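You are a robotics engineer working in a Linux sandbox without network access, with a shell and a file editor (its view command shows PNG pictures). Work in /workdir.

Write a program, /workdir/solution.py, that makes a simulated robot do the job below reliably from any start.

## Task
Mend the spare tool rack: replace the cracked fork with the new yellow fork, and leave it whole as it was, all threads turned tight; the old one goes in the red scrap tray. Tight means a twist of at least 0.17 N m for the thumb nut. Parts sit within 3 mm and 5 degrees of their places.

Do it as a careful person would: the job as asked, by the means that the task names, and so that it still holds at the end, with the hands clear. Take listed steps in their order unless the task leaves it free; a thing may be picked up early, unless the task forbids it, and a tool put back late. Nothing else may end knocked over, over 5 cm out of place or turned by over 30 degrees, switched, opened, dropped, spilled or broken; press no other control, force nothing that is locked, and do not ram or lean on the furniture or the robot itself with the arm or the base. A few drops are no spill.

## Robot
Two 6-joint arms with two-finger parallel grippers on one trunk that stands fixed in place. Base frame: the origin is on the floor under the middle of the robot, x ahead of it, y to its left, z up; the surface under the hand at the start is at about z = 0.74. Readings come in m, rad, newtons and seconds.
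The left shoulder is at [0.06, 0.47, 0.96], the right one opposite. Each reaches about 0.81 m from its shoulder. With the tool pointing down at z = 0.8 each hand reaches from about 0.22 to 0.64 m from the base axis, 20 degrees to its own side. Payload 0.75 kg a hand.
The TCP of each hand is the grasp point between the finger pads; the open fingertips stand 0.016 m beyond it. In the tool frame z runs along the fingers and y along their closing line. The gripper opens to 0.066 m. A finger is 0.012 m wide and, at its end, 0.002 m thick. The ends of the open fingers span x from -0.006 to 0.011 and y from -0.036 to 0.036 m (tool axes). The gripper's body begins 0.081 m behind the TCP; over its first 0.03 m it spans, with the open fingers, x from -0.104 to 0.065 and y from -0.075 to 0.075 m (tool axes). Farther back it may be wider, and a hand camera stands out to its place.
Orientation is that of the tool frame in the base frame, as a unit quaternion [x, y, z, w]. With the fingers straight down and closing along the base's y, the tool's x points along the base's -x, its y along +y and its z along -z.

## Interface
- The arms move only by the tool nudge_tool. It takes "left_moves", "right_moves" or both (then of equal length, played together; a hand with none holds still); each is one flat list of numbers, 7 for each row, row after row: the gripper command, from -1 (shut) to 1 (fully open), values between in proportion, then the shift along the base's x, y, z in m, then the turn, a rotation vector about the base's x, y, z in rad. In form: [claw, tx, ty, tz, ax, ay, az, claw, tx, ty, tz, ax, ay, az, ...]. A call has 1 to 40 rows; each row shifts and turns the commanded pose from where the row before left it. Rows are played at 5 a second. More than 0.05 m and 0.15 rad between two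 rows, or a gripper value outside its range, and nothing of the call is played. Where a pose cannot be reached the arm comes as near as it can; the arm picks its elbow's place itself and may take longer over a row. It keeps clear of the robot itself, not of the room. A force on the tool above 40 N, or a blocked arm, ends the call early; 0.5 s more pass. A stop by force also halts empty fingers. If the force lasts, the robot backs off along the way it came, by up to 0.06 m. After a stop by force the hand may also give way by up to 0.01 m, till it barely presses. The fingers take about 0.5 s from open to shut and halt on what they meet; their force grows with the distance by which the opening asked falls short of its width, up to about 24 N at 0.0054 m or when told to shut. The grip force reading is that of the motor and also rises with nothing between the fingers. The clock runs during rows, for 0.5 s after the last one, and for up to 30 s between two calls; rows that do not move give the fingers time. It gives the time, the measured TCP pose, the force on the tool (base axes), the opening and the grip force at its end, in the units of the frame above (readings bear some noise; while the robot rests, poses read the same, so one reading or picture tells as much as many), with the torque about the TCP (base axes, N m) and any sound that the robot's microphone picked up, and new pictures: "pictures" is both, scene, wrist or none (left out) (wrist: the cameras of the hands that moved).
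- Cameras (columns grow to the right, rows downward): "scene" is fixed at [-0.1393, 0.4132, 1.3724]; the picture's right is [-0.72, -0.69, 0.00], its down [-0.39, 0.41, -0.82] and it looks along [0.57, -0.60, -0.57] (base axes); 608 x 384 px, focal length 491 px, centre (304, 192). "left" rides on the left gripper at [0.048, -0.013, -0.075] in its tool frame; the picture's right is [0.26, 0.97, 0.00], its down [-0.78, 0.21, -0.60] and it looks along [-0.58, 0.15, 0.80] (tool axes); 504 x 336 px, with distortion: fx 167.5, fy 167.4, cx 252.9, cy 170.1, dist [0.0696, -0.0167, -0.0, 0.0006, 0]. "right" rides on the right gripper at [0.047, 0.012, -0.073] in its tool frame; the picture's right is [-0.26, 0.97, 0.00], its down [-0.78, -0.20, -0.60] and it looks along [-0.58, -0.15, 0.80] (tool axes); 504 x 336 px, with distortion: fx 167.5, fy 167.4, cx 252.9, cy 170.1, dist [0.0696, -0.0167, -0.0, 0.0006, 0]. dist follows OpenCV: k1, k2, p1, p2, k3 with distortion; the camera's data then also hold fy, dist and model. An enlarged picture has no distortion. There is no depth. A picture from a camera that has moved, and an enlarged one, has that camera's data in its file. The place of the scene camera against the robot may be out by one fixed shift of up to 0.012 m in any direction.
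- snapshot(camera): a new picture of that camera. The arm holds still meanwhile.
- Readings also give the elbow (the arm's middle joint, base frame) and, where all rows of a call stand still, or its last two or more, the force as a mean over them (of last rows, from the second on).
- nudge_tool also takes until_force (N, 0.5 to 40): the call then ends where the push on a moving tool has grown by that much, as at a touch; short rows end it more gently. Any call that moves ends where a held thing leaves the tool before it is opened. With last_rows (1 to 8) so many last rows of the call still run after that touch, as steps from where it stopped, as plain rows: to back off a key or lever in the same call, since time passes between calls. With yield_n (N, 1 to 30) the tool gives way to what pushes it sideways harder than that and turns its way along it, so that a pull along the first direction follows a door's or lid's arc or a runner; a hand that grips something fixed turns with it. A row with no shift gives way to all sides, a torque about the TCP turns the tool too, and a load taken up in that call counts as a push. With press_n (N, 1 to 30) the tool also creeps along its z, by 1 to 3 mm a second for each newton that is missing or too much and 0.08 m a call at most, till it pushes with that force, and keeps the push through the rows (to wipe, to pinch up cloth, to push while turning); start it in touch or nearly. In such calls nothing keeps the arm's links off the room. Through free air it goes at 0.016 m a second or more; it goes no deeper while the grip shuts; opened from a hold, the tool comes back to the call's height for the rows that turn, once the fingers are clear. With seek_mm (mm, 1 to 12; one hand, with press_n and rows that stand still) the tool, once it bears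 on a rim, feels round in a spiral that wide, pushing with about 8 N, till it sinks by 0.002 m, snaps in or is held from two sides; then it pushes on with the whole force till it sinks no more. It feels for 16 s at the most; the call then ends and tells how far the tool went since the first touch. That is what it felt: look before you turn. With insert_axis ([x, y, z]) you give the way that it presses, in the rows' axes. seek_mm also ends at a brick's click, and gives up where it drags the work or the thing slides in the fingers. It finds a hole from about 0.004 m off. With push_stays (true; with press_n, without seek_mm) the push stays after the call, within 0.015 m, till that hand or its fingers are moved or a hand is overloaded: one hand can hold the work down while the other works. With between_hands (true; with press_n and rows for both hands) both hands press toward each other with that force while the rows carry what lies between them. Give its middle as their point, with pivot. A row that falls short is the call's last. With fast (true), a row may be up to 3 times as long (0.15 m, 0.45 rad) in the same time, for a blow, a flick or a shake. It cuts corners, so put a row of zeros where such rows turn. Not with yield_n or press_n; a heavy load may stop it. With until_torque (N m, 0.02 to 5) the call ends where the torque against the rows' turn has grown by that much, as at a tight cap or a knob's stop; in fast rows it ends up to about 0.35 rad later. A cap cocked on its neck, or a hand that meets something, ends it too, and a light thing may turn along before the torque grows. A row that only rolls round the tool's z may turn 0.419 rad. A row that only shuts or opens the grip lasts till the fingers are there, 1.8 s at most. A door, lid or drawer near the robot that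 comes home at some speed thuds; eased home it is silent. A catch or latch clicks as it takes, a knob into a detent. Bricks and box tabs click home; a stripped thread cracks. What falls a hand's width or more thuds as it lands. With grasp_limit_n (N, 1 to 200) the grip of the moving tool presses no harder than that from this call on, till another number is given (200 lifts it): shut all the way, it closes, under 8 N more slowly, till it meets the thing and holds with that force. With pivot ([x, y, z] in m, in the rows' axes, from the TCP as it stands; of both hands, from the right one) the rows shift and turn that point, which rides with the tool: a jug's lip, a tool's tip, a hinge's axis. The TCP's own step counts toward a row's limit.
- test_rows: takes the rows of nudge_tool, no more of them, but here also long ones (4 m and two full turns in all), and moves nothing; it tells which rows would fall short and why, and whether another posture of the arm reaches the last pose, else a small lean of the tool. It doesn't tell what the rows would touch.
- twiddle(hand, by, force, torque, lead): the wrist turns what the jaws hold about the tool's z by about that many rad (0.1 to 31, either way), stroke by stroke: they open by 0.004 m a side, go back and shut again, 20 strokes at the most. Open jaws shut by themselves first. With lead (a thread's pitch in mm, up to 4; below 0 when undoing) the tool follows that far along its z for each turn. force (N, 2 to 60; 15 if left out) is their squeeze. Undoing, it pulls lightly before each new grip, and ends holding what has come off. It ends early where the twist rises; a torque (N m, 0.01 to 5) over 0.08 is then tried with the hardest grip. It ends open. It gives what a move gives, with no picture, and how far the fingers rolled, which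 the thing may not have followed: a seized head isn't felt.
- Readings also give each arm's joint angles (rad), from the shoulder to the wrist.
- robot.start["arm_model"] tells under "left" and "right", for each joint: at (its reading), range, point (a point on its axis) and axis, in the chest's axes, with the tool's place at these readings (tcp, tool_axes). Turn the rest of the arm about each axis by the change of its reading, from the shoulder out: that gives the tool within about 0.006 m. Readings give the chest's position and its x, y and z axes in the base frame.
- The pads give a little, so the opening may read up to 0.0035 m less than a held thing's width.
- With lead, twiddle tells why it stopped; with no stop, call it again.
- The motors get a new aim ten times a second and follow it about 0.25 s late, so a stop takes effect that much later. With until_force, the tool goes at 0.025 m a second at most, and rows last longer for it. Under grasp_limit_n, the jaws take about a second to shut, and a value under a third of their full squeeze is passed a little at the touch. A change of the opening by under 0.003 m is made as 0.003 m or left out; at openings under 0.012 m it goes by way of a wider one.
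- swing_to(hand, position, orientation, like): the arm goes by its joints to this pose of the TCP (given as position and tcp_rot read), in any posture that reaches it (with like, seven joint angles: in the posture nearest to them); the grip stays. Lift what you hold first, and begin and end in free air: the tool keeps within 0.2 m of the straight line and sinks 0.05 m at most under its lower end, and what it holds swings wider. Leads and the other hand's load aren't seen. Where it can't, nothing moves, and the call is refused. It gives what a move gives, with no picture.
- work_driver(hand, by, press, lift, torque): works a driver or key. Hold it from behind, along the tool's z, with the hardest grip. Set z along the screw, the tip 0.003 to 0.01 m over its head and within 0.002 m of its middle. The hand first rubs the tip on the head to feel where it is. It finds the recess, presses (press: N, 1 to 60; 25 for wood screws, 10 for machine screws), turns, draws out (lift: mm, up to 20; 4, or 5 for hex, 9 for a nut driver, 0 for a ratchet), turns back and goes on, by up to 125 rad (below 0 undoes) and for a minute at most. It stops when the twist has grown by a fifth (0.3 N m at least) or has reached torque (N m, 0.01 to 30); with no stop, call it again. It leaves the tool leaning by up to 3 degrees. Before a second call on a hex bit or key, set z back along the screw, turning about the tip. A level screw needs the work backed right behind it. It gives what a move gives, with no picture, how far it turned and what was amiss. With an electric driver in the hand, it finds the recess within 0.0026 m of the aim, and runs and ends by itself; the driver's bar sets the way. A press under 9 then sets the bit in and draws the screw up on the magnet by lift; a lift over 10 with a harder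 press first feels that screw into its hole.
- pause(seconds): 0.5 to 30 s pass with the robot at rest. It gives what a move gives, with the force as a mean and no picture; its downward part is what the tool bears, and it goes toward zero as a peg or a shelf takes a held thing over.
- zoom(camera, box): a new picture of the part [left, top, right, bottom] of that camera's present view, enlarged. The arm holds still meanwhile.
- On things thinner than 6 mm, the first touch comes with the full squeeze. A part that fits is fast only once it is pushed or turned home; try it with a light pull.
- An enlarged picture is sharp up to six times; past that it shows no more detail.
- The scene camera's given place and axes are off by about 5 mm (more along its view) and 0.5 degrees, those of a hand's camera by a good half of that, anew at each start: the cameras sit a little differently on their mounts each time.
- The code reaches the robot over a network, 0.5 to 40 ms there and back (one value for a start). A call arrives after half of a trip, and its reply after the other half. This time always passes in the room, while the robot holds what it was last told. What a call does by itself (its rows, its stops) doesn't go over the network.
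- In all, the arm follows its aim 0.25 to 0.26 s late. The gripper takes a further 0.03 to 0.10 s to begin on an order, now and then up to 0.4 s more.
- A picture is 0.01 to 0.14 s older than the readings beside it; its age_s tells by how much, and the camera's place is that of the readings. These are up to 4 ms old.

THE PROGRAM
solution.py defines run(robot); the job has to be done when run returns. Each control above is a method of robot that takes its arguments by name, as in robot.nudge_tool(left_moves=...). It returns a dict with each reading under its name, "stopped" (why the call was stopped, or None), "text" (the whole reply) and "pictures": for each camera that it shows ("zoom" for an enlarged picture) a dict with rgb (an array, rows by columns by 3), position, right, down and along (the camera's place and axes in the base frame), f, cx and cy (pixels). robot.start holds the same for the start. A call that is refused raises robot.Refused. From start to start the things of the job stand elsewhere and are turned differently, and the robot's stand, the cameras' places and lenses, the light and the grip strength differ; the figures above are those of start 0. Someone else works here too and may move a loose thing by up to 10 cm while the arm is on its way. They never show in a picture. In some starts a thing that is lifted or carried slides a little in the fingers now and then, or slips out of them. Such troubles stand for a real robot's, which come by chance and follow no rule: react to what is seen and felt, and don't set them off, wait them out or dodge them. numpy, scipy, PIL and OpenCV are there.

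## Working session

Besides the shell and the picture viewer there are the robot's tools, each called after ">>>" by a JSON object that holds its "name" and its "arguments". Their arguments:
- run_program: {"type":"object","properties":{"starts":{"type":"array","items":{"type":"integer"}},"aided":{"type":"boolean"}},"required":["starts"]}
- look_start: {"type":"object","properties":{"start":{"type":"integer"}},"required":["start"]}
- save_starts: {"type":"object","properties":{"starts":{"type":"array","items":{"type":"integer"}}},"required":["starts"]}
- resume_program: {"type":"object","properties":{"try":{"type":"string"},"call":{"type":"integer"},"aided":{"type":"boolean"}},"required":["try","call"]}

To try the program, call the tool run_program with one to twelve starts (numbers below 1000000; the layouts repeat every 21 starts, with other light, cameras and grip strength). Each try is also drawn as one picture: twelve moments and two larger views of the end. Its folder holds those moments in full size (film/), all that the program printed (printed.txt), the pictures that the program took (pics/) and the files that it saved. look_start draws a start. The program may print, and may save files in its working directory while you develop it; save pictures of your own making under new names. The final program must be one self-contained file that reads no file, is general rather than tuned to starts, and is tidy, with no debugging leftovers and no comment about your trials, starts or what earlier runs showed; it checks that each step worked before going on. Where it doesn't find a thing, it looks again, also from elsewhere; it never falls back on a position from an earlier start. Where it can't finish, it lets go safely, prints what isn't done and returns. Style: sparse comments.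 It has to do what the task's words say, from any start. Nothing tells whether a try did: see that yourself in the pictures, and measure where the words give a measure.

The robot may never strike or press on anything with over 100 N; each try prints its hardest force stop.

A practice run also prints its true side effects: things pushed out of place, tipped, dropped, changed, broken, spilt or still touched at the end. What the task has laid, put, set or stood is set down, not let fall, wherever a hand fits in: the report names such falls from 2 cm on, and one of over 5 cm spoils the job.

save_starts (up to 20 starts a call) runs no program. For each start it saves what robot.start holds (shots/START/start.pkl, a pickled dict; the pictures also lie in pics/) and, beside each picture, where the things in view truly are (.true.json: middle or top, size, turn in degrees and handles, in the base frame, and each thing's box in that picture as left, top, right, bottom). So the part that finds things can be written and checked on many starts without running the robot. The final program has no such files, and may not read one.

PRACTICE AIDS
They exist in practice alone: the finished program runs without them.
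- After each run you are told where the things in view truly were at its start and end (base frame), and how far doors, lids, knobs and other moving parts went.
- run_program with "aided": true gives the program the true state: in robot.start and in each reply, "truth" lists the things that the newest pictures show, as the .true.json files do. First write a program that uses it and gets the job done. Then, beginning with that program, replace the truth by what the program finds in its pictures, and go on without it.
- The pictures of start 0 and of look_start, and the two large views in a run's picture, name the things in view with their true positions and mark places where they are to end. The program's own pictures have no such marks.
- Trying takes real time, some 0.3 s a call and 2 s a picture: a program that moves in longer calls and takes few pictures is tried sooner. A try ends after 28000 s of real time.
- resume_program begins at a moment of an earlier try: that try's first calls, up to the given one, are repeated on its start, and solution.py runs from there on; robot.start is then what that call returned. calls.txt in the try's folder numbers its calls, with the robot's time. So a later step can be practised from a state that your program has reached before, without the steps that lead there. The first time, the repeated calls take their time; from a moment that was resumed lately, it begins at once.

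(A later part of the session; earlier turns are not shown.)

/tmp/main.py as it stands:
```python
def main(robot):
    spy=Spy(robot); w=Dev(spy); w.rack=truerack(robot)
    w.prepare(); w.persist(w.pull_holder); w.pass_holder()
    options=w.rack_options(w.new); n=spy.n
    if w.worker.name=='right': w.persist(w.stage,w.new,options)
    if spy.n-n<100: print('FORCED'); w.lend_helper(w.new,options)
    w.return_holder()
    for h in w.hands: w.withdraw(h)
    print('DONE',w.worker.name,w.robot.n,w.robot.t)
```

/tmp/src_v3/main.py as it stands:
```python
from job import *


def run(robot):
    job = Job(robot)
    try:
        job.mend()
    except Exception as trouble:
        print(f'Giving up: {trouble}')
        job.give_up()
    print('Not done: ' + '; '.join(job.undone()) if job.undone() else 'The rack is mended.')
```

```bash
cd /workdir && sed -n "$(grep -n 'def lend_helper' src/job.py | cut -d: -f1),+30p" src/job.py; sed -n "$(grep -n 'def carry_aside' src/job.py | cut -d: -f1),+75p" src/job.py
```

```text
    def lend_helper(self, part, options):
        """Let the working hand bear the holder while the other one brings a part within its reach."""
        self.persist(self.bring_holder)
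        self.persist(self.carry_aside)
        try:
            self.persist(self.stage, part, options)
        finally:
            self.pass_holder()

    def catches(self, part):
        """Where a part can be pinched or hooked: the spot, the line to close along if it matters, and the opening."""
        if part is self.strip:
            return [((0, y, .006), part.T[:3, 0], .04) for y in (0, -.022, .022)]
        arms = [((x, y, .006), part.T[:3, 1], .03) for x in (-.06, -.09) for y in (-.026, .026)]
        return arms + [((SEAT_X, 0, .006), None, HOOK)]

    def drag(self, part):
        """Draw a part along the table into the open; False if it is out of reach."""
        rooms, best = self.rooms(part), (0.,)
        for (spot, line, opening), depth, tilt, a, hand in product(self.catches(part), (.003, -.002), (36, 46, 54, 24, 12),
                                                                   (0, 8, -8, 16, -16, 30, -30, 50, 70), self.free_hands()):
            T = tool(apply(part.T, spot), a * hand.sign, tilt) @ shift(z=depth)
            if best[0] >= .5 or line is not None and abs(line @ T[:3, 1]) < .75:
                continue
            score = rooms[hand].rate(hand, [T, T @ shift(z=-.03)], opening)
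            for way in (np.array([-.17, -.1 * self.worker.sign]) - T[:2, 3]) * ((1, 1), (1, .3), (1, 0), (.3, 1)):
                length = np.linalg.norm(way)
                if score > best[0] and length > .02 and (opening > HOOK or part.T[:2, 0] @ way > -.6 * length):
                    end = shift(*way * min(1, .06 / length)) @ T
                    best = max(best, (min(score, rooms[hand].rate(hand, [end], opening)), hand, T, end, opening), key=first)
        if not best[0]:
    def carry_aside(self):
        side = self.worker.sign
        places = [shift(x, self.middle - side * y, .01) @ turn(z=np.radians(side * a))
                  for y in np.arange(.26, 0, -.04) for x in (-.17, -.2) for a in (0, -20, -40, -60, 20)]
        return self.carry_holder(places, lambda T, q: self.lever(self.worker, T) < .55)

    def pass_holder(self):
        self.persist(self.offer_holder)
        self.persist(self.hand_over, self.helper)
        self.persist(self.hold_aside)

    def knob_grasp(self, T, worker_at=None):
        hand = self.helper
        room = self.room(hand, self.holder, other_at=worker_at)
        inward = apply(hand.base, hand.shoulder) - T[:3, 3]
        azimuth = np.degrees(np.arctan2(-inward[1], -inward[0]))
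        options = [inv(T) @ tool(apply(T, (0, 0, KNOB_Z)), azimuth + a * hand.sign, tilt) @ shift(z=.009)
                   for tilt in (30, 38, 22) for a in (0, 20, -20, 40, -40)]
        return max(((room.rate(hand, [T @ G, T @ G @ shift(z=-.06)], .04), Grasp(hand, G, .0105)) for G in options), key=first)

    def hand_over(self, hand):
        holder, giver = self.holder, self.other(hand)
        if holder.hand is hand:
            return True
        score, grasp = (1, self.low_grasp) if hand is self.worker else self.knob_grasp(holder.pose)
        if not score:
            raise Trouble('the other hand does not reach the tool holder')
        self.travel(hand, holder.pose @ grasp.T @ shift(z=-.06), grasp.opening + .008)
        self.look(hand)
        # One picture may misjudge the depth, so the hand goes by the median of all that is known.
        places = [(holder.pose @ grasp.T)[:3, 3]]
        for back in (.04, .02, 0, 0):
            self.check_hold(giver)
            T, share = self.measure(hand, holder, HANGING)
            if share > .35:
                places.append((T @ grasp.T)[:3, 3])
                holder.hold = holder.hold._replace(T=inv(shift(*np.median(places, 0) - places[-1]) @ T) @ giver.tip)
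            T = holder.pose
            hand.settle(T @ grasp.T @ shift(z=-back), .0012)
        self.trace('true at', hand, T @ grasp.T, holder)
        if not self.grip_holder(grasp):
            return False
        self.trace('true gripped', hand, T @ grasp.T, holder)
        hand.load = HOLDER_WEIGHT
        hand.relax()
        self.release(holder)
        holder.T = T
        self.attach(holder, grasp)
        self.meeting = hand.tip
        giver.grip(giver.width + .008)
        giver.move(giver.tip @ shift(z=-.07), .008)
        self.check_hold(hand)
        self.trace('true handed', hand, T @ grasp.T, holder)
        return True

    def hold_aside(self):
        hand = self.helper
        room, load = self.room(hand, alone=True), points_of(self.held(hand))
        places = [shift(x, self.middle - hand.sign * y, .02) for y in np.arange(.4, .1, -.02) for x in (-.17, -.2, -.14)]
        for place in sorted(places, key=lambda T: round(max(self.lever(hand, T), .55), 2)):
            T = shift(*(place - self.holder.pose)[:3, 3]) @ hand.tip
            if place[1, 3] < .29 + self.middle and room.rate(hand, [T], hand.width) >= 1 \
                    and room.distance(apply(T, load)).min() > .02:
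                self.travel(hand, T)
                self.trace('parked', hand, T, self.holder)
                return True
        raise Trouble('there is no room to hold the tool holder aside')

    def bring_holder(self):
        if self.holder.hand is self.helper:
            self.make_way(self.helper)
            self.travel(self.helper, self.meeting)
        return self.hand_over(self.worker)

    def hang_holder(self):
        """Slide the holder between the fork's prongs until it meets their noses."""
```

```bash
cd /workdir && cp solution.py final_v4.py && rm -rf /tmp/src_v4 && cp -r src /tmp/src_v4 && head -30 solution.py
```

```text
"""Replaces the cracked fork of the tool rack.

One hand holds the tool holder aside while the other undoes the thumb nuts, swaps the forks and clamps the new one.
Both hands learn where they truly are by fitting a model of the rack to their cameras' pictures.
"""
from collections import namedtuple
from itertools import cycle, islice, product

import cv2
import numpy as np
from scipy.ndimage import map_coordinates
from scipy.spatial import ConvexHull
from scipy.spatial.transform import Rotation as Rot

MM = 0.001
UNKNOWN, YELLOW, ORANGE, BRASS, DARK, WHITE, STEEL, TABLE, FINGER, RED, BORE = range(11)
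# Look of each material: yellowness, log brightness, redness, and how far that brightness can be trusted.
LOOKS = np.array([[.2, 0, 0, 0], [1.05, .5, 0, .7], [.95, .2, 0, .6], [1., -.1, 0, .5], [.05, -.9, 0, 1], [0, .5, 0, .8],
                  [.2, -.1, 0, .4], [.35, 0, 0, .8], [.05, -1.4, 0, 1], [.55, 0, .6, .5], [.05, -1.6, 0, 1]])


def pose(R=None, p=(0, 0, 0)):
    T = np.eye(4)
    T[:3, 3] = p
    if R is not None:
        T[:3, :3] = R
    return T


def shift(x=0., y=0., z=0.):
```

>>> {"name": "run_program", "arguments": {"starts": [192,193,194,195,196,197,198,199,200,201,202,203]}}

```text
start 192: the program ran to its end; ended at 2353 s after 1231 calls; force stops 0; side effects: none; picture: runs/065_start192/film.png
truly, at the start (base frame, m): yellow fork middle [0.447, 0.111, 0.849], turned 90.0 degrees; clamp strip middle [0.465, 0.111, 0.858], turned -90.0 degrees; spare tool holder middle [0.408, 0.111, 0.849], turned -90.0 degrees; yellow fork middle [0.297, 0.082, 0.744], turned 93.0 degrees; clamp strip middle [0.465, 0.003, 0.858], turned -90.0 degrees; spare tool holder middle [0.408, 0.003, 0.849], turned -90.0 degrees; yellow fork middle [0.447, -0.106, 0.849], turned 90.0 degrees; clamp strip middle [0.465, -0.106, 0.858], turned -90.0 degrees; spare tool holder middle [0.408, -0.106, 0.849], turned -90.0 degrees; thumb nut middle [0.465, 0.134, 0.869], turned -90.0 degrees; thumb nut middle [0.465, 0.09, 0.869], turned -90.0 degrees; thumb nut middle [0.465, 0.025, 0.869], turned -90.0 degrees; thumb nut middle [0.465, -0.019, 0.869], turned -90.0 degrees; thumb nut middle [0.465, -0.083, 0.869], turned -90.0 degrees; thumb nut middle [0.465, -0.127, 0.869], turned -90.0 degrees; cracked fork middle [0.447, 0.003, 0.849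], turned 90.0 degrees
truly, at the end (base frame, m): yellow fork middle [0.447, 0.111, 0.849], turned 90.0 degrees; clamp strip middle [0.465, 0.111, 0.858], turned -90.0 degrees; spare tool holder middle [0.408, 0.111, 0.849], turned -90.0 degrees; yellow fork middle [0.447, 0.004, 0.849], turned 89.0 degrees; clamp strip middle [0.465, 0.004, 0.858], turned 90.0 degrees; spare tool holder middle [0.407, 0.005, 0.849], turned -89.0 degrees; yellow fork middle [0.447, -0.106, 0.849], turned 90.0 degrees; clamp strip middle [0.465, -0.106, 0.858], turned -90.0 degrees; spare tool holder middle [0.408, -0.106, 0.849], turned -90.0 degrees; thumb nut middle [0.465, 0.134, 0.869], turned -90.0 degrees; thumb nut middle [0.465, 0.09, 0.869], turned -90.0 degrees; thumb nut middle [0.465, 0.025, 0.869], turned 74.0 degrees; thumb nut middle [0.465, -0.019, 0.869], turned 63.0 degrees; thumb nut middle [0.465, -0.083, 0.869], turned -90.0 degrees; thumb nut middle [0.465, -0.127, 0.869], turned -90.0 degrees; cracked fork middle [0.35, -0.276, 0.748], turned -90.0 degrees
the clamp strip is not where it should be
The rack is mended.

start 193: the program ran to its end; ended at 2334 s after 1144 calls; force stops 1, the hardest at 40 N; side effects: none; picture: runs/065_start193/film.png
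truly, at the start (base frame, m): yellow fork middle [0.447, 0.111, 0.849], turned 90.0 degrees; clamp strip middle [0.465, 0.111, 0.858], turned -90.0 degrees; spare tool holder middle [0.408, 0.111, 0.849], turned -90.0 degrees; yellow fork middle [0.35, 0.268, 0.744], turned 84.0 degrees; clamp strip middle [0.465, 0.003, 0.858], turned -90.0 degrees; spare tool holder middle [0.408, 0.003, 0.849], turned -90.0 degrees; yellow fork middle [0.447, -0.106, 0.849], turned 90.0 degrees; clamp strip middle [0.465, -0.106, 0.858], turned -90.0 degrees; spare tool holder middle [0.408, -0.106, 0.849], turned -90.0 degrees; thumb nut middle [0.465, 0.134, 0.869], turned -90.0 degrees; thumb nut middle [0.465, 0.09, 0.869], turned -90.0 degrees; thumb nut middle [0.465, 0.025, 0.869], turned -90.0 degrees; thumb nut middle [0.465, -0.019, 0.869], turned -90.0 degrees; thumb nut middle [0.465, -0.083, 0.869], turned -90.0 degrees; thumb nut middle [0.465, -0.127, 0.869], turned -90.0 degrees; cracked fork middle [0.447, 0.003, 0.849], turned 90.0 degrees
truly, at the end (base frame, m): yellow fork middle [0.447, 0.111, 0.849], turned 90.0 degrees; clamp strip middle [0.465, 0.111, 0.858], turned -90.0 degrees; spare tool holder middle [0.408, 0.111, 0.849], turned -90.0 degrees; yellow fork middle [0.447, 0.003, 0.849], turned 90.0 degrees; clamp strip middle [0.466, 0.004, 0.858], turned -90.0 degrees; spare tool holder middle [0.408, 0.003, 0.849], turned -90.0 degrees; yellow fork middle [0.447, -0.106, 0.849], turned 90.0 degrees; clamp strip middle [0.465, -0.106, 0.858], turned -90.0 degrees; spare tool holder middle [0.408, -0.106, 0.849], turned -90.0 degrees; thumb nut middle [0.465, 0.134, 0.869], turned -90.0 degrees; thumb nut middle [0.465, 0.09, 0.869], turned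 -90.0 degrees; thumb nut middle [0.465, 0.025, 0.869], turned 5.0 degrees; thumb nut middle [0.465, -0.019, 0.869], turned 65.0 degrees; thumb nut middle [0.465, -0.083, 0.869], turned -90.0 degrees; thumb nut middle [0.465, -0.127, 0.869], turned -90.0 degrees; cracked fork middle [0.353, -0.277, 0.748], turned -90.0 degrees
right hand: stopped in row 4 (right hand): the force on the tool passed its limit at 40 N (the readings are from after the stop); the commanded pose is now the measured one
The rack is mended.

start 194: the program ran to its end; ended at 2296 s after 1122 calls; force stops 0; side effects: none; picture: runs/065_start194/film.png
truly, at the start (base frame, m): yellow fork middle [0.497, 0.212, 0.849], turned 90.0 degrees; clamp strip middle [0.515, 0.212, 0.858], turned -90.0 degrees; spare tool holder middle [0.458, 0.212, 0.849], turned -90.0 degrees; yellow fork middle [0.372, 0.064, 0.744], turned 61.0 degrees; clamp strip middle [0.515, 0.103, 0.858], turned -90.0 degrees; spare tool holder middle [0.458, 0.103, 0.849], turned -90.0 degrees; yellow fork middle [0.497, -0.005, 0.849], turned 90.0 degrees; clamp strip middle [0.515, -0.005, 0.858], turned -90.0 degrees; spare tool holder middle [0.458, -0.005, 0.849], turned -90.0 degrees; thumb nut middle [0.515, 0.234, 0.869], turned -90.0 degrees; thumb nut middle [0.515, 0.19, 0.869], turned -90.0 degrees; thumb nut middle [0.515, 0.125, 0.869], turned -90.0 degrees; thumb nut middle [0.515, 0.081, 0.869], turned -90.0 degrees; thumb nut middle [0.515, 0.017, 0.869], turned -90.0 degrees; thumb nut middle [0.515, -0.027, 0.869], turned -90.0 degrees; cracked fork middle [0.497, 0.103, 0.849], turned 90.0 degrees
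truly, at the end (base frame, m): yellow fork middle [0.497, 0.212, 0.849], turned 90.0 degrees; clamp strip middle [0.515, 0.212, 0.858], turned -90.0 degrees; spare tool holder middle [0.458, 0.212, 0.849], turned -90.0 degrees; yellow fork middle [0.498, 0.103, 0.849], turned 90.0 degrees; clamp strip middle [0.516, 0.103, 0.858], turned -90.0 degrees; spare tool holder middle [0.458, 0.103, 0.849], turned -90.0 degrees; yellow fork middle [0.497, -0.005, 0.849], turned 90.0 degrees; clamp strip middle [0.515, -0.005, 0.858], turned -90.0 degrees; spare tool holder middle [0.458, -0.005, 0.849], turned -90.0 degrees; thumb nut middle [0.515, 0.234, 0.869], turned -90.0 degrees; thumb nut middle [0.515, 0.19, 0.869], turned -90.0 degrees; thumb nut middle [0.515, 0.125, 0.869], turned 28.0 degrees; thumb nut middle [0.515, 0.081, 0.869], turned 9.0 degrees; thumb nut middle [0.515, 0.017, 0.869], turned -90.0 degrees; thumb nut middle [0.515, -0.027, 0.869], turned -90.0 degrees; cracked fork middle [0.436, -0.175, 0.748], turned 89.0 degrees
the scrap tray is not where it should be
The rack is mended.

start 195: the program ran to its end; ended at 2192 s after 1083 calls; force stops 0; side effects: none; picture: runs/065_start195/film.png
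truly, at the start (base frame, m): yellow fork middle [0.447, 0.012, 0.849], turned 90.0 degrees; clamp strip middle [0.465, 0.012, 0.858], turned -90.0 degrees; spare tool holder middle [0.408, 0.012, 0.849], turned -90.0 degrees; yellow fork middle [0.317, 0.129, 0.744], turned -26.0 degrees; clamp strip middle [0.465, -0.097, 0.858], turned -90.0 degrees; spare tool holder middle [0.408, -0.097, 0.849], turned -90.0 degrees; yellow fork middle [0.447, -0.205, 0.849], turned 90.0 degrees; clamp strip middle [0.465, -0.205, 0.858], turned -90.0 degrees; spare tool holder middle [0.408, -0.205, 0.849], turned -90.0 degrees; thumb nut middle [0.465, 0.034, 0.869], turned -90.0 degrees; thumb nut middle [0.465, -0.01, 0.869], turned -90.0 degrees; thumb nut middle [0.465, -0.075, 0.869], turned -90.0 degrees; thumb nut middle [0.465, -0.119, 0.869], turned -90.0 degrees; thumb nut middle [0.465, -0.183, 0.869], turned -90.0 degrees; thumb nut middle [0.465, -0.227, 0.869], turned -90.0 degrees; cracked fork middle [0.447, -0.097, 0.849], turned 90.0 degrees
truly, at the end (base frame, m): yellow fork middle [0.447, 0.012, 0.849], turned 90.0 degrees; clamp strip middle [0.465, 0.012, 0.858], turned -90.0 degrees; spare tool holder middle [0.408, 0.012, 0.849], turned -90.0 degrees; yellow fork middle [0.448, -0.096, 0.849], turned 90.0 degrees; clamp strip middle [0.466, -0.096, 0.858], turned -90.0 degrees; spare tool holder middle [0.409, -0.096, 0.849], turned -90.0 degrees; yellow fork middle [0.447, -0.205, 0.849], turned 90.0 degrees; clamp strip middle [0.465, -0.205, 0.858], turned -90.0 degrees; spare tool holder middle [0.408, -0.205, 0.849], turned -90.0 degrees; thumb nut middle [0.465, 0.034, 0.869], turned -90.0 degrees; thumb nut middle [0.465, -0.01, 0.869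], turned -90.0 degrees; thumb nut middle [0.465, -0.075, 0.869], turned 150.0 degrees; thumb nut middle [0.465, -0.119, 0.869], turned 50.0 degrees; thumb nut middle [0.465, -0.183, 0.869], turned -90.0 degrees; thumb nut middle [0.465, -0.227, 0.869], turned -90.0 degrees; cracked fork middle [0.39, -0.376, 0.748], turned 89.0 degrees
The rack is mended.

start 196: the program ran to its end; ended at 2942 s after 1559 calls; force stops 0; side effects: none; picture: runs/065_start196/film.png
truly, at the start (base frame, m): yellow fork middle [0.497, 0.111, 0.849], turned 90.0 degrees; clamp strip middle [0.515, 0.111, 0.858], turned -90.0 degrees; spare tool holder middle [0.458, 0.111, 0.849], turned -90.0 degrees; yellow fork middle [0.374, 0.176, 0.744], turned -152.0 degrees; clamp strip middle [0.515, 0.003, 0.858], turned -90.0 degrees; spare tool holder middle [0.458, 0.003, 0.849], turned -90.0 degrees; yellow fork middle [0.497, -0.106, 0.849], turned 90.0 degrees; clamp strip middle [0.515, -0.106, 0.858], turned -90.0 degrees; spare tool holder middle [0.458, -0.106, 0.849], turned -90.0 degrees; thumb nut middle [0.515, 0.134, 0.869], turned -90.0 degrees; thumb nut middle [0.515, 0.09, 0.869], turned -90.0 degrees; thumb nut middle [0.515, 0.025, 0.869], turned -90.0 degrees; thumb nut middle [0.515, -0.019, 0.869], turned -90.0 degrees; thumb nut middle [0.515, -0.083, 0.869], turned -90.0 degrees; thumb nut middle [0.515, -0.127, 0.869], turned -90.0 degrees; cracked fork middle [0.497, 0.003, 0.849], turned 90.0 degrees
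truly, at the end (base frame, m): yellow fork middle [0.497, 0.111, 0.849], turned 90.0 degrees; clamp strip middle [0.515, 0.111, 0.858], turned -90.0 degrees; spare tool holder middle [0.458, 0.111, 0.849], turned -90.0 degrees; yellow fork middle [0.498, 0.003, 0.849], turned 90.0 degrees; clamp strip middle [0.516, 0.004, 0.858], turned -90.0 degrees; spare tool holder middle [0.458, 0.003, 0.849], turned -89.0 degrees; yellow fork middle [0.497, -0.106, 0.849], turned 90.0 degrees; clamp strip middle [0.515, -0.106, 0.858], turned -90.0 degrees; spare tool holder middle [0.458, -0.106, 0.849], turned -90.0 degrees; thumb nut middle [0.515, 0.134, 0.869], turned -90.0 degrees; thumb nut middle [0.515, 0.09, 0.869], turned -90.0 degrees; thumb nut middle [0.515, 0.025, 0.869], turned 12.0 degrees; thumb nut middle [0.515, -0.019, 0.869], turned 20.0 degrees; thumb nut middle [0.515, -0.083, 0.869], turned -90.0 degrees; thumb nut middle [0.515, -0.127, 0.869], turned -90.0 degrees; cracked fork middle [0.398, -0.277, 0.748], turned -91.0 degrees
The rack is mended.

start 197: the program ran to its end; ended at 2126 s after 1009 calls; force stops 0; side effects: none; picture: runs/065_start197/film.png
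truly, at the start (base frame, m): yellow fork middle [0.447, 0.012, 0.849], turned 90.0 degrees; clamp strip middle [0.465, 0.012, 0.858], turned -90.0 degrees; spare tool holder middle [0.408, 0.012, 0.849], turned -90.0 degrees; yellow fork middle [0.341, -0.145, 0.744], turned 99.0 degrees; clamp strip middle [0.465, -0.097, 0.858], turned -90.0 degrees; spare tool holder middle [0.408, -0.097, 0.849], turned -90.0 degrees; yellow fork middle [0.447, -0.205, 0.849], turned 90.0 degrees; clamp strip middle [0.465, -0.205, 0.858], turned -90.0 degrees; spare tool holder middle [0.408, -0.205, 0.849], turned -90.0 degrees; thumb nut middle [0.465, 0.034, 0.869], turned -90.0 degrees; thumb nut middle [0.465, -0.01, 0.869], turned -90.0 degrees; thumb nut middle [0.465, -0.075, 0.869], turned -90.0 degrees; thumb nut middle [0.465, -0.119, 0.869], turned -90.0 degrees; thumb nut middle [0.465, -0.183, 0.869], turned -90.0 degrees; thumb nut middle [0.465, -0.227, 0.869], turned -90.0 degrees; cracked fork middle [0.447, -0.097, 0.849], turned 90.0 degrees
truly, at the end (base frame, m): yellow fork middle [0.447, 0.012, 0.849], turned 90.0 degrees; clamp strip middle [0.465, 0.012, 0.858], turned -90.0 degrees; spare tool holder middle [0.408, 0.012, 0.849], turned -90.0 degrees; yellow fork middle [0.447, -0.097, 0.849], turned 90.0 degrees; clamp strip middle [0.465, -0.096, 0.858], turned -90.0 degrees; spare tool holder middle [0.407, -0.097, 0.849], turned -90.0 degrees; yellow fork middle [0.447, -0.205, 0.849], turned 90.0 degrees; clamp strip middle [0.465, -0.205, 0.858], turned -90.0 degrees; spare tool holder middle [0.408, -0.205, 0.849], turned -90.0 degrees; thumb nut middle [0.465, 0.034, 0.869], turned -90.0 degrees; thumb nut middle [0.465, -0.01, 0.869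], turned -90.0 degrees; thumb nut middle [0.465, -0.075, 0.869], turned 107.0 degrees; thumb nut middle [0.465, -0.119, 0.869], turned 25.0 degrees; thumb nut middle [0.465, -0.183, 0.869], turned -90.0 degrees; thumb nut middle [0.465, -0.227, 0.869], turned -90.0 degrees; cracked fork middle [0.39, -0.375, 0.748], turned 91.0 degrees
The rack is mended.

start 198: the program ran to its end; ended at 2815 s after 1528 calls; force stops 0; side effects: none; picture: runs/065_start198/film.png
truly, at the start (base frame, m): yellow fork middle [0.497, 0.111, 0.849], turned 90.0 degrees; clamp strip middle [0.515, 0.111, 0.858], turned -90.0 degrees; spare tool holder middle [0.458, 0.111, 0.849], turned -90.0 degrees; yellow fork middle [0.405, 0.175, 0.744], turned 131.0 degrees; clamp strip middle [0.515, 0.003, 0.858], turned -90.0 degrees; spare tool holder middle [0.458, 0.003, 0.849], turned -90.0 degrees; yellow fork middle [0.497, -0.106, 0.849], turned 90.0 degrees; clamp strip middle [0.515, -0.106, 0.858], turned -90.0 degrees; spare tool holder middle [0.458, -0.106, 0.849], turned -90.0 degrees; thumb nut middle [0.515, 0.134, 0.869], turned -90.0 degrees; thumb nut middle [0.515, 0.09, 0.869], turned -90.0 degrees; thumb nut middle [0.515, 0.025, 0.869], turned -90.0 degrees; thumb nut middle [0.515, -0.019, 0.869], turned -90.0 degrees; thumb nut middle [0.515, -0.083, 0.869], turned -90.0 degrees; thumb nut middle [0.515, -0.127, 0.869], turned -90.0 degrees; cracked fork middle [0.497, 0.003, 0.849], turned 90.0 degrees
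truly, at the end (base frame, m): yellow fork middle [0.497, 0.111, 0.849], turned 90.0 degrees; clamp strip middle [0.515, 0.111, 0.858], turned -90.0 degrees; spare tool holder middle [0.458, 0.111, 0.849], turned -90.0 degrees; yellow fork middle [0.498, 0.004, 0.849], turned 90.0 degrees; clamp strip middle [0.516, 0.004, 0.858], turned -90.0 degrees; spare tool holder middle [0.458, 0.004, 0.849], turned -88.0 degrees; yellow fork middle [0.497, -0.106, 0.849], turned 90.0 degrees; clamp strip middle [0.515, -0.106, 0.858], turned -90.0 degrees; spare tool holder middle [0.458, -0.106, 0.849], turned -90.0 degrees; thumb nut middle [0.515, 0.134, 0.869], turned -90.0 degrees; thumb nut middle [0.515, 0.09, 0.869], turned -90.0 degrees; thumb nut middle [0.515, 0.025, 0.869], turned 5.0 degrees; thumb nut middle [0.515, -0.019, 0.869], turned 63.0 degrees; thumb nut middle [0.515, -0.083, 0.869], turned -90.0 degrees; thumb nut middle [0.515, -0.127, 0.869], turned -90.0 degrees; cracked fork middle [0.401, -0.278, 0.748], turned -92.0 degrees
the thumb nut is not where it should be
The rack is mended.

start 199: the program ran to its end; ended at 2110 s after 1043 calls; force stops 0; side effects: none; picture: runs/065_start199/film.png
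truly, at the start (base frame, m): yellow fork middle [0.447, 0.211, 0.849], turned 90.0 degrees; clamp strip middle [0.465, 0.211, 0.858], turned -90.0 degrees; spare tool holder middle [0.408, 0.211, 0.849], turned -90.0 degrees; yellow fork middle [0.324, 0.063, 0.744], turned 64.0 degrees; clamp strip middle [0.465, 0.103, 0.858], turned -90.0 degrees; spare tool holder middle [0.408, 0.103, 0.849], turned -90.0 degrees; yellow fork middle [0.447, -0.006, 0.849], turned 90.0 degrees; clamp strip middle [0.465, -0.006, 0.858], turned -90.0 degrees; spare tool holder middle [0.408, -0.006, 0.849], turned -90.0 degrees; thumb nut middle [0.465, 0.234, 0.869], turned -90.0 degrees; thumb nut middle [0.465, 0.19, 0.869], turned -90.0 degrees; thumb nut middle [0.465, 0.125, 0.869], turned -90.0 degrees; thumb nut middle [0.465, 0.081, 0.869], turned -90.0 degrees; thumb nut middle [0.465, 0.017, 0.869], turned -90.0 degrees; thumb nut middle [0.465, -0.027, 0.869], turned -90.0 degrees; cracked fork middle [0.447, 0.103, 0.849], turned 90.0 degrees
truly, at the end (base frame, m): yellow fork middle [0.447, 0.211, 0.849], turned 90.0 degrees; clamp strip middle [0.465, 0.211, 0.858], turned -90.0 degrees; spare tool holder middle [0.408, 0.211, 0.849], turned -90.0 degrees; yellow fork middle [0.448, 0.103, 0.849], turned 90.0 degrees; clamp strip middle [0.466, 0.102, 0.858], turned 90.0 degrees; spare tool holder middle [0.409, 0.102, 0.849], turned -90.0 degrees; yellow fork middle [0.447, -0.006, 0.849], turned 90.0 degrees; clamp strip middle [0.465, -0.006, 0.858], turned -90.0 degrees; spare tool holder middle [0.408, -0.006, 0.849], turned -90.0 degrees; thumb nut middle [0.465, 0.234, 0.869], turned -90.0 degrees; thumb nut middle [0.465, 0.19, 0.869], turned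 -90.0 degrees; thumb nut middle [0.465, 0.125, 0.869], turned 68.0 degrees; thumb nut middle [0.465, 0.081, 0.869], turned 43.0 degrees; thumb nut middle [0.465, 0.017, 0.869], turned -90.0 degrees; thumb nut middle [0.465, -0.027, 0.869], turned -90.0 degrees; cracked fork middle [0.351, -0.175, 0.748], turned -90.0 degrees
left hand: stopped in row 10 (left hand): the held thing left the tool; the commanded pose is now the measured one
the clamp strip is not where it should be
The rack is mended.

start 200: the program ran to its end; ended at 2474 s after 1261 calls; force stops 0; side effects: none; picture: runs/065_start200/film.png
truly, at the start (base frame, m): yellow fork middle [0.447, 0.111, 0.849], turned 90.0 degrees; clamp strip middle [0.465, 0.111, 0.858], turned -90.0 degrees; spare tool holder middle [0.408, 0.111, 0.849], turned -90.0 degrees; yellow fork middle [0.351, 0.247, 0.744], turned 155.0 degrees; clamp strip middle [0.465, 0.003, 0.858], turned -90.0 degrees; spare tool holder middle [0.408, 0.003, 0.849], turned -90.0 degrees; yellow fork middle [0.447, -0.106, 0.849], turned 90.0 degrees; clamp strip middle [0.465, -0.106, 0.858], turned -90.0 degrees; spare tool holder middle [0.408, -0.106, 0.849], turned -90.0 degrees; thumb nut middle [0.465, 0.134, 0.869], turned -90.0 degrees; thumb nut middle [0.465, 0.09, 0.869], turned -90.0 degrees; thumb nut middle [0.465, 0.025, 0.869], turned -90.0 degrees; thumb nut middle [0.465, -0.019, 0.869], turned -90.0 degrees; thumb nut middle [0.465, -0.083, 0.869], turned -90.0 degrees; thumb nut middle [0.465, -0.127, 0.869], turned -90.0 degrees; cracked fork middle [0.447, 0.003, 0.849], turned 90.0 degrees
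truly, at the end (base frame, m): yellow fork middle [0.447, 0.111, 0.849], turned 90.0 degrees; clamp strip middle [0.465, 0.111, 0.858], turned -90.0 degrees; spare tool holder middle [0.408, 0.111, 0.849], turned -90.0 degrees; yellow fork middle [0.447, 0.003, 0.849], turned 90.0 degrees; clamp strip middle [0.466, 0.004, 0.858], turned -90.0 degrees; spare tool holder middle [0.409, 0.003, 0.849], turned -90.0 degrees; yellow fork middle [0.447, -0.106, 0.849], turned 90.0 degrees; clamp strip middle [0.465, -0.106, 0.858], turned -90.0 degrees; spare tool holder middle [0.408, -0.106, 0.849], turned -90.0 degrees; thumb nut middle [0.465, 0.134, 0.869], turned -90.0 degrees; thumb nut middle [0.465, 0.09, 0.869], turned -90.0 degrees; thumb nut middle [0.465, 0.025, 0.869], turned -11.0 degrees; thumb nut middle [0.465, -0.019, 0.869], turned 59.0 degrees; thumb nut middle [0.465, -0.083, 0.869], turned -90.0 degrees; thumb nut middle [0.465, -0.127, 0.869], turned -90.0 degrees; cracked fork middle [0.351, -0.277, 0.748], turned -90.0 degrees
The rack is mended.

start 201: the program ran to its end; ended at 2410 s after 1214 calls; force stops 0; side effects: none; picture: runs/065_start201/film.png
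truly, at the start (base frame, m): yellow fork middle [0.447, 0.111, 0.849], turned 90.0 degrees; clamp strip middle [0.465, 0.111, 0.858], turned -90.0 degrees; spare tool holder middle [0.408, 0.111, 0.849], turned -90.0 degrees; yellow fork middle [0.398, 0.273, 0.744], turned 126.0 degrees; clamp strip middle [0.465, 0.003, 0.858], turned -90.0 degrees; spare tool holder middle [0.408, 0.003, 0.849], turned -90.0 degrees; yellow fork middle [0.447, -0.106, 0.849], turned 90.0 degrees; clamp strip middle [0.465, -0.106, 0.858], turned -90.0 degrees; spare tool holder middle [0.408, -0.106, 0.849], turned -90.0 degrees; thumb nut middle [0.465, 0.134, 0.869], turned -90.0 degrees; thumb nut middle [0.465, 0.09, 0.869], turned -90.0 degrees; thumb nut middle [0.465, 0.025, 0.869], turned -90.0 degrees; thumb nut middle [0.465, -0.019, 0.869], turned -90.0 degrees; thumb nut middle [0.465, -0.083, 0.869], turned -90.0 degrees; thumb nut middle [0.465, -0.127, 0.869], turned -90.0 degrees; cracked fork middle [0.447, 0.003, 0.849], turned 90.0 degrees
truly, at the end (base frame, m): yellow fork middle [0.447, 0.111, 0.849], turned 90.0 degrees; clamp strip middle [0.465, 0.111, 0.858], turned -90.0 degrees; spare tool holder middle [0.408, 0.111, 0.849], turned -90.0 degrees; yellow fork middle [0.448, 0.004, 0.849], turned 90.0 degrees; clamp strip middle [0.465, 0.004, 0.858], turned -90.0 degrees; spare tool holder middle [0.407, 0.003, 0.849], turned -90.0 degrees; yellow fork middle [0.447, -0.106, 0.849], turned 90.0 degrees; clamp strip middle [0.465, -0.106, 0.858], turned -90.0 degrees; spare tool holder middle [0.408, -0.106, 0.849], turned -90.0 degrees; thumb nut middle [0.465, 0.134, 0.869], turned -90.0 degrees; thumb nut middle [0.465, 0.09, 0.869], turned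 -90.0 degrees; thumb nut middle [0.465, 0.025, 0.869], turned -5.0 degrees; thumb nut middle [0.465, -0.019, 0.869], turned 56.0 degrees; thumb nut middle [0.465, -0.083, 0.869], turned -90.0 degrees; thumb nut middle [0.465, -0.127, 0.869], turned -90.0 degrees; cracked fork middle [0.353, -0.276, 0.748], turned -91.0 degrees
The rack is mended.

start 202: the program ran to its end; ended at 3079 s after 1633 calls; force stops 0; side effects: none; picture: runs/065_start202/film.png
truly, at the start (base frame, m): yellow fork middle [0.497, 0.111, 0.849], turned 90.0 degrees; clamp strip middle [0.515, 0.111, 0.858], turned -90.0 degrees; spare tool holder middle [0.458, 0.111, 0.849], turned -90.0 degrees; yellow fork middle [0.504, 0.28, 0.744], turned 132.0 degrees; clamp strip middle [0.515, 0.003, 0.858], turned -90.0 degrees; spare tool holder middle [0.458, 0.003, 0.849], turned -90.0 degrees; yellow fork middle [0.497, -0.106, 0.849], turned 90.0 degrees; clamp strip middle [0.515, -0.106, 0.858], turned -90.0 degrees; spare tool holder middle [0.458, -0.106, 0.849], turned -90.0 degrees; thumb nut middle [0.515, 0.134, 0.869], turned -90.0 degrees; thumb nut middle [0.515, 0.09, 0.869], turned -90.0 degrees; thumb nut middle [0.515, 0.025, 0.869], turned -90.0 degrees; thumb nut middle [0.515, -0.019, 0.869], turned -90.0 degrees; thumb nut middle [0.515, -0.083, 0.869], turned -90.0 degrees; thumb nut middle [0.515, -0.127, 0.869], turned -90.0 degrees; cracked fork middle [0.497, 0.003, 0.849], turned 90.0 degrees
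truly, at the end (base frame, m): yellow fork middle [0.497, 0.111, 0.849], turned 90.0 degrees; clamp strip middle [0.515, 0.111, 0.858], turned -90.0 degrees; spare tool holder middle [0.458, 0.111, 0.849], turned -90.0 degrees; yellow fork middle [0.498, 0.004, 0.849], turned 89.0 degrees; clamp strip middle [0.515, 0.003, 0.858], turned -90.0 degrees; spare tool holder middle [0.458, 0.004, 0.849], turned -90.0 degrees; yellow fork middle [0.497, -0.106, 0.849], turned 90.0 degrees; clamp strip middle [0.515, -0.106, 0.858], turned -90.0 degrees; spare tool holder middle [0.458, -0.106, 0.849], turned -90.0 degrees; thumb nut middle [0.515, 0.134, 0.869], turned -90.0 degrees; thumb nut middle [0.515, 0.09, 0.869], turned -90.0 degrees; thumb nut middle [0.515, 0.025, 0.869], turned 2.0 degrees; thumb nut middle [0.515, -0.019, 0.869], turned -16.0 degrees; thumb nut middle [0.515, -0.083, 0.869], turned -90.0 degrees; thumb nut middle [0.515, -0.127, 0.869], turned -90.0 degrees; cracked fork middle [0.406, -0.276, 0.748], turned -92.0 degrees
the thumb nut is not where it should be
the tool holder is not seen in the fork
The rack is mended.

start 203: the program ran to its end; ended at 2230 s after 1086 calls; force stops 0; side effects: none; picture: runs/065_start203/film.png
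truly, at the start (base frame, m): yellow fork middle [0.447, 0.211, 0.849], turned 90.0 degrees; clamp strip middle [0.465, 0.211, 0.858], turned -90.0 degrees; spare tool holder middle [0.408, 0.211, 0.849], turned -90.0 degrees; yellow fork middle [0.341, 0.275, 0.744], turned -116.0 degrees; clamp strip middle [0.465, 0.103, 0.858], turned -90.0 degrees; spare tool holder middle [0.408, 0.103, 0.849], turned -90.0 degrees; yellow fork middle [0.447, -0.006, 0.849], turned 90.0 degrees; clamp strip middle [0.465, -0.006, 0.858], turned -90.0 degrees; spare tool holder middle [0.408, -0.006, 0.849], turned -90.0 degrees; thumb nut middle [0.465, 0.234, 0.869], turned -90.0 degrees; thumb nut middle [0.465, 0.19, 0.869], turned -90.0 degrees; thumb nut middle [0.465, 0.125, 0.869], turned -90.0 degrees; thumb nut middle [0.465, 0.081, 0.869], turned -90.0 degrees; thumb nut middle [0.465, 0.017, 0.869], turned -90.0 degrees; thumb nut middle [0.465, -0.027, 0.869], turned -90.0 degrees; cracked fork middle [0.447, 0.103, 0.849], turned 90.0 degrees
truly, at the end (base frame, m): yellow fork middle [0.447, 0.211, 0.849], turned 90.0 degrees; clamp strip middle [0.465, 0.211, 0.858], turned -90.0 degrees; spare tool holder middle [0.408, 0.211, 0.849], turned -90.0 degrees; yellow fork middle [0.448, 0.103, 0.849], turned 90.0 degrees; clamp strip middle [0.466, 0.103, 0.858], turned -90.0 degrees; spare tool holder middle [0.409, 0.102, 0.849], turned -90.0 degrees; yellow fork middle [0.447, -0.006, 0.849], turned 90.0 degrees; clamp strip middle [0.465, -0.006, 0.858], turned -90.0 degrees; spare tool holder middle [0.408, -0.006, 0.849], turned -90.0 degrees; thumb nut middle [0.465, 0.234, 0.869], turned -90.0 degrees; thumb nut middle [0.465, 0.19, 0.869], turned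 -90.0 degrees; thumb nut middle [0.465, 0.125, 0.869], turned 39.0 degrees; thumb nut middle [0.465, 0.081, 0.869], turned 24.0 degrees; thumb nut middle [0.465, 0.017, 0.869], turned -90.0 degrees; thumb nut middle [0.465, -0.027, 0.869], turned -90.0 degrees; cracked fork middle [0.351, -0.175, 0.748], turned -91.0 degrees
The rack is mended.
```

```bash
cd /workdir && grep -n "strip" src/job.py src/world.py src/find.py src/main.py | cut -c1-190
```

```text
src/job.py:39:        return self.room(self.worker, self.old, self.new, self.strip, self.holder, *skip, alone=True)
src/job.py:65:        """Ways to take a part off the table, the surest first: the strip by its sides, a fork by one of its arms."""
src/job.py:73:        if part is self.strip:
src/job.py:77:        wide = [(shift(x, 0, .0045) @ L, part.width) for L in leans for x in ([0] if part is self.strip else (-.01, -.035, .015))]
src/job.py:129:        T, share = self.measure(part.hand, part, BY_THE_ENDS if part is self.strip else IN_HAND, .008, firm)
src/job.py:166:                # Under the strip lies the slightly wider fork, which must not come along.
src/job.py:167:                if part is self.strip and part.mounted and excess > 0:
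src/job.py:353:        if part is self.strip:
src/job.py:988:        for part in (*self.nuts, self.strip, self.old):
src/job.py:991:        self.persist(self.mount, self.strip)
src/job.py:1022:                  'the clamp strip is not in its place': self.strip.mounted,
src/world.py:93:        self.strip = Part('clamp strip', DRILLED_STRIP, shift(0, 0, FORK_H), .062, (0, 0, .0045), 0, (0, 180))
src/world.py:98:        self.parts = [self.old, self.new, self.strip, *self.nuts, self.holder, self.tray]
```

View /workdir/runs/065_start192/film.png

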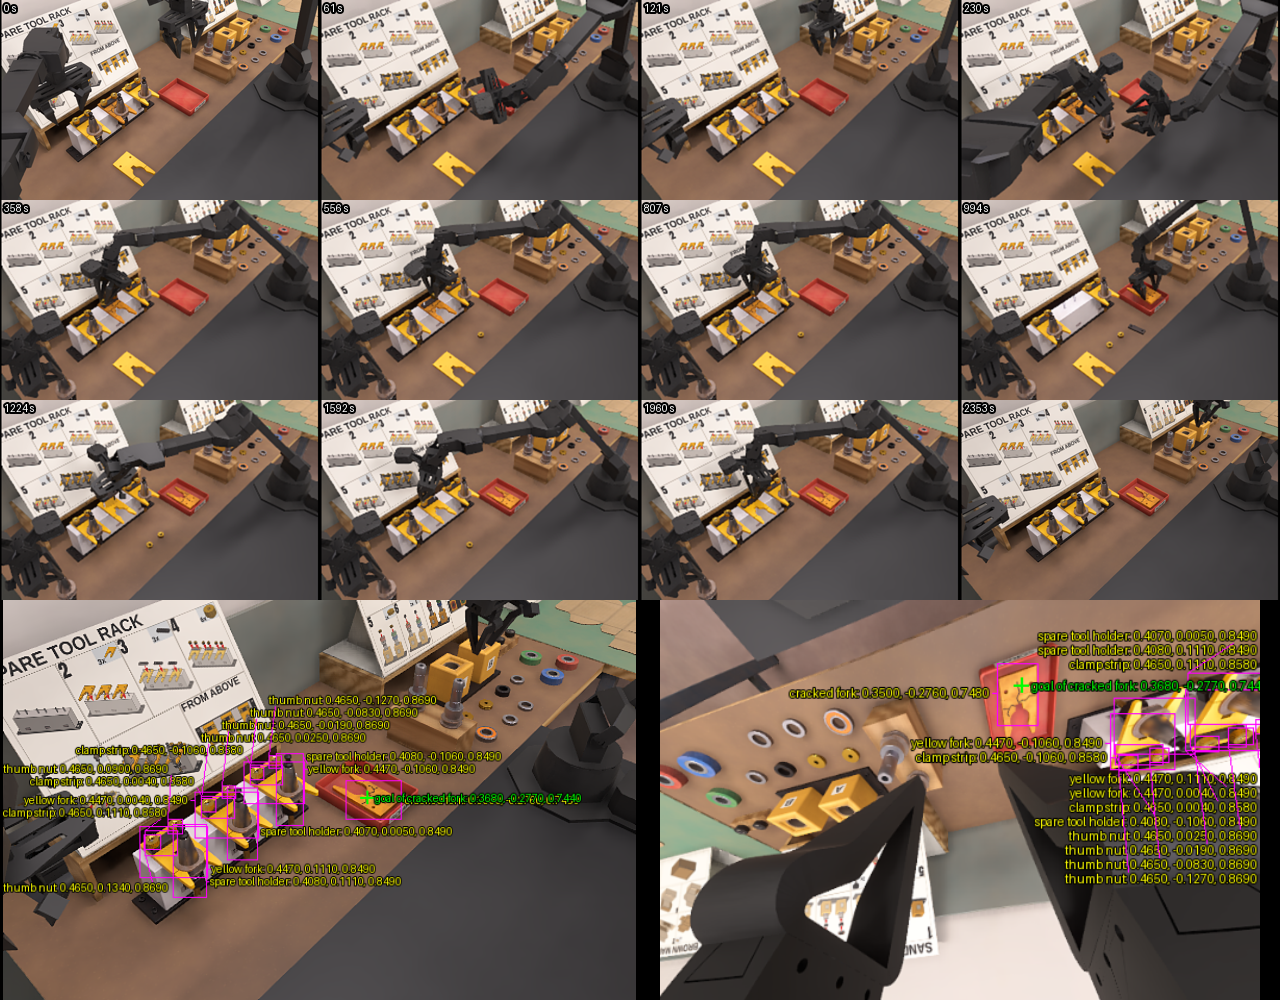

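```bash
cd /workdir && ls runs/065_start193 && for s in 192 193 194 198 199 202; do echo == $s; cat runs/065_start$s/printed.txt | cut -c1-200; done; head -5 runs/065_start193/calls.txt | cut -c1-200; for s in 192 193 194 195 196 197 198 199 200 201 202 203; do echo == $s; grep -n -i "stop\|left the\|thud\|crack" runs/065_start$s/calls.txt | cut -c1-160 | head -5; done; cat pic.py; cat moved.py | head -30
```

```text
calls.txt
film
film.png
pics
printed.txt
solution.py
== 192
the clamp strip is not where it should be
The rack is mended.
== 193
right hand: stopped in row 4 (right hand): the force on the tool passed its limit at 40 N (the readings are from after the stop); the commanded pose is now the measured one
The rack is mended.
== 194
the scrap tray is not where it should be
The rack is mended.
== 198
the thumb nut is not where it should be
The rack is mended.
== 199
left hand: stopped in row 10 (left hand): the held thing left the tool; the commanded pose is now the measured one
the clamp strip is not where it should be
The rack is mended.
== 202
the thumb nut is not where it should be
the tool holder is not seen in the fork
The rack is mended.
1 1.6 s swing_to
2 3.2 s swing_to
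3 4.6 s swing_to
4 5.7 s pause
5 5.7 s zoom
== 192
== 193
== 194
== 195
== 196
== 197
== 198
== 199
== 200
== 201
== 202
== 203
import sys,glob
from mont import mont
run,cols,scale=sys.argv[1],int(sys.argv[2]),float(sys.argv[3]); d=glob.glob(f'runs/{run}*')[0]
calls=[l.split() for l in open(d+'/calls.txt')]
zs=[int(c[0]) for c in calls if c[3] in('zoom',)]; fs=sorted(glob.glob(d+'/pics/*_zoom.png'),key=lambda f:int(f.split('/')[-1].split('_')[0]))
zs=zs[len(zs)-len(fs):]
pick=[min(zip(zs,fs),key=lambda p:abs(p[0]-int(n))) for n in sys.argv[4:]]
print([(z,f.split('/')[-1]) for z,f in pick]); mont([f for _,f in pick],'pics/a.png',cols,scale)
"""Dry runs with a loose part shifted by up to 10 cm just before it is fetched."""
import sys,os; sys.path.insert(0,'src')
from sim import *
STEPS=lambda w:[(w.stage,w.new,w.rack_options(w.new)),(w.pull_holder,),(w.offer_holder,),(w.hand_over,w.helper),(w.hold_aside,)]+[(w.dismount,p) for p in (*w.nuts,w.strip,w.old)]+[(w.mount,w.new),(w.mount,w.strip),(w.tighten,w.nuts[0]),(w.tighten,w.nuts[1])]
AT={'first':0,'new':9,'strip':10,'nut0':11,'nut1':12}
def save(w): return [h.q for h in w.hands],[h.width for h in w.hands],[(p.T,p.mounted,p.hold and (p.hold.T,p.hold.width)) for p in w.parts]
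def load(w,st):
    qs,ws,ps=st
    for h,q,wd in zip(w.hands,qs,ws): h.q=q; h.cmd=q.copy(); h.read=h.fk(q); h.width=wd
    for p,(T,m,hold) in zip(w.parts,ps): p.T,p.mounted,p.hold=T,m,hold and Grasp(w.helper,*hold)
def states(s):
    f=f'/tmp/states{s}.pkl'; w=make(s,Dry); w.setup()
    if w.new.T is None: w.new.T=shift(-.15,.2,TABLE_Z)
    if not os.path.exists(f):
        out=[]
        for st in STEPS(w): out.append(save(w)); w.persist(*st)
        pickle.dump(out,open(f,'wb'))
    return w,pickle.load(open(f,'rb'))
if __name__=='__main__':
    what,n=sys.argv[1],int(sys.argv[2])
    for s in map(int,sys.argv[3:]):
        w,sts=states(s); k=AT[what]; step=STEPS(w)[k]; part=step[1]; rng=np.random.default_rng(s); bad=[]; ways=0; t=time.process_time()
        for _ in range(n):
            load(w,sts[k]); T0=part.T
            things=Room([i for i in w.items(lambda p:p is not part and not p.hold) if i[0] is not TABLE_TOP])
            while True:
                a,r=rng.uniform(0,2*np.pi),rng.uniform(.05,.1); T=shift(r*np.cos(a),r*np.sin(a))@T0; P=points_of(part.items(T))
                if things.distance(P).min()>.002 and P[:,0].min()>-.25 and P[:,1].max()<.35: break
            part.T=T; w.log=[]
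            try: w.persist(*step); ways+=len(w.log)>1
```

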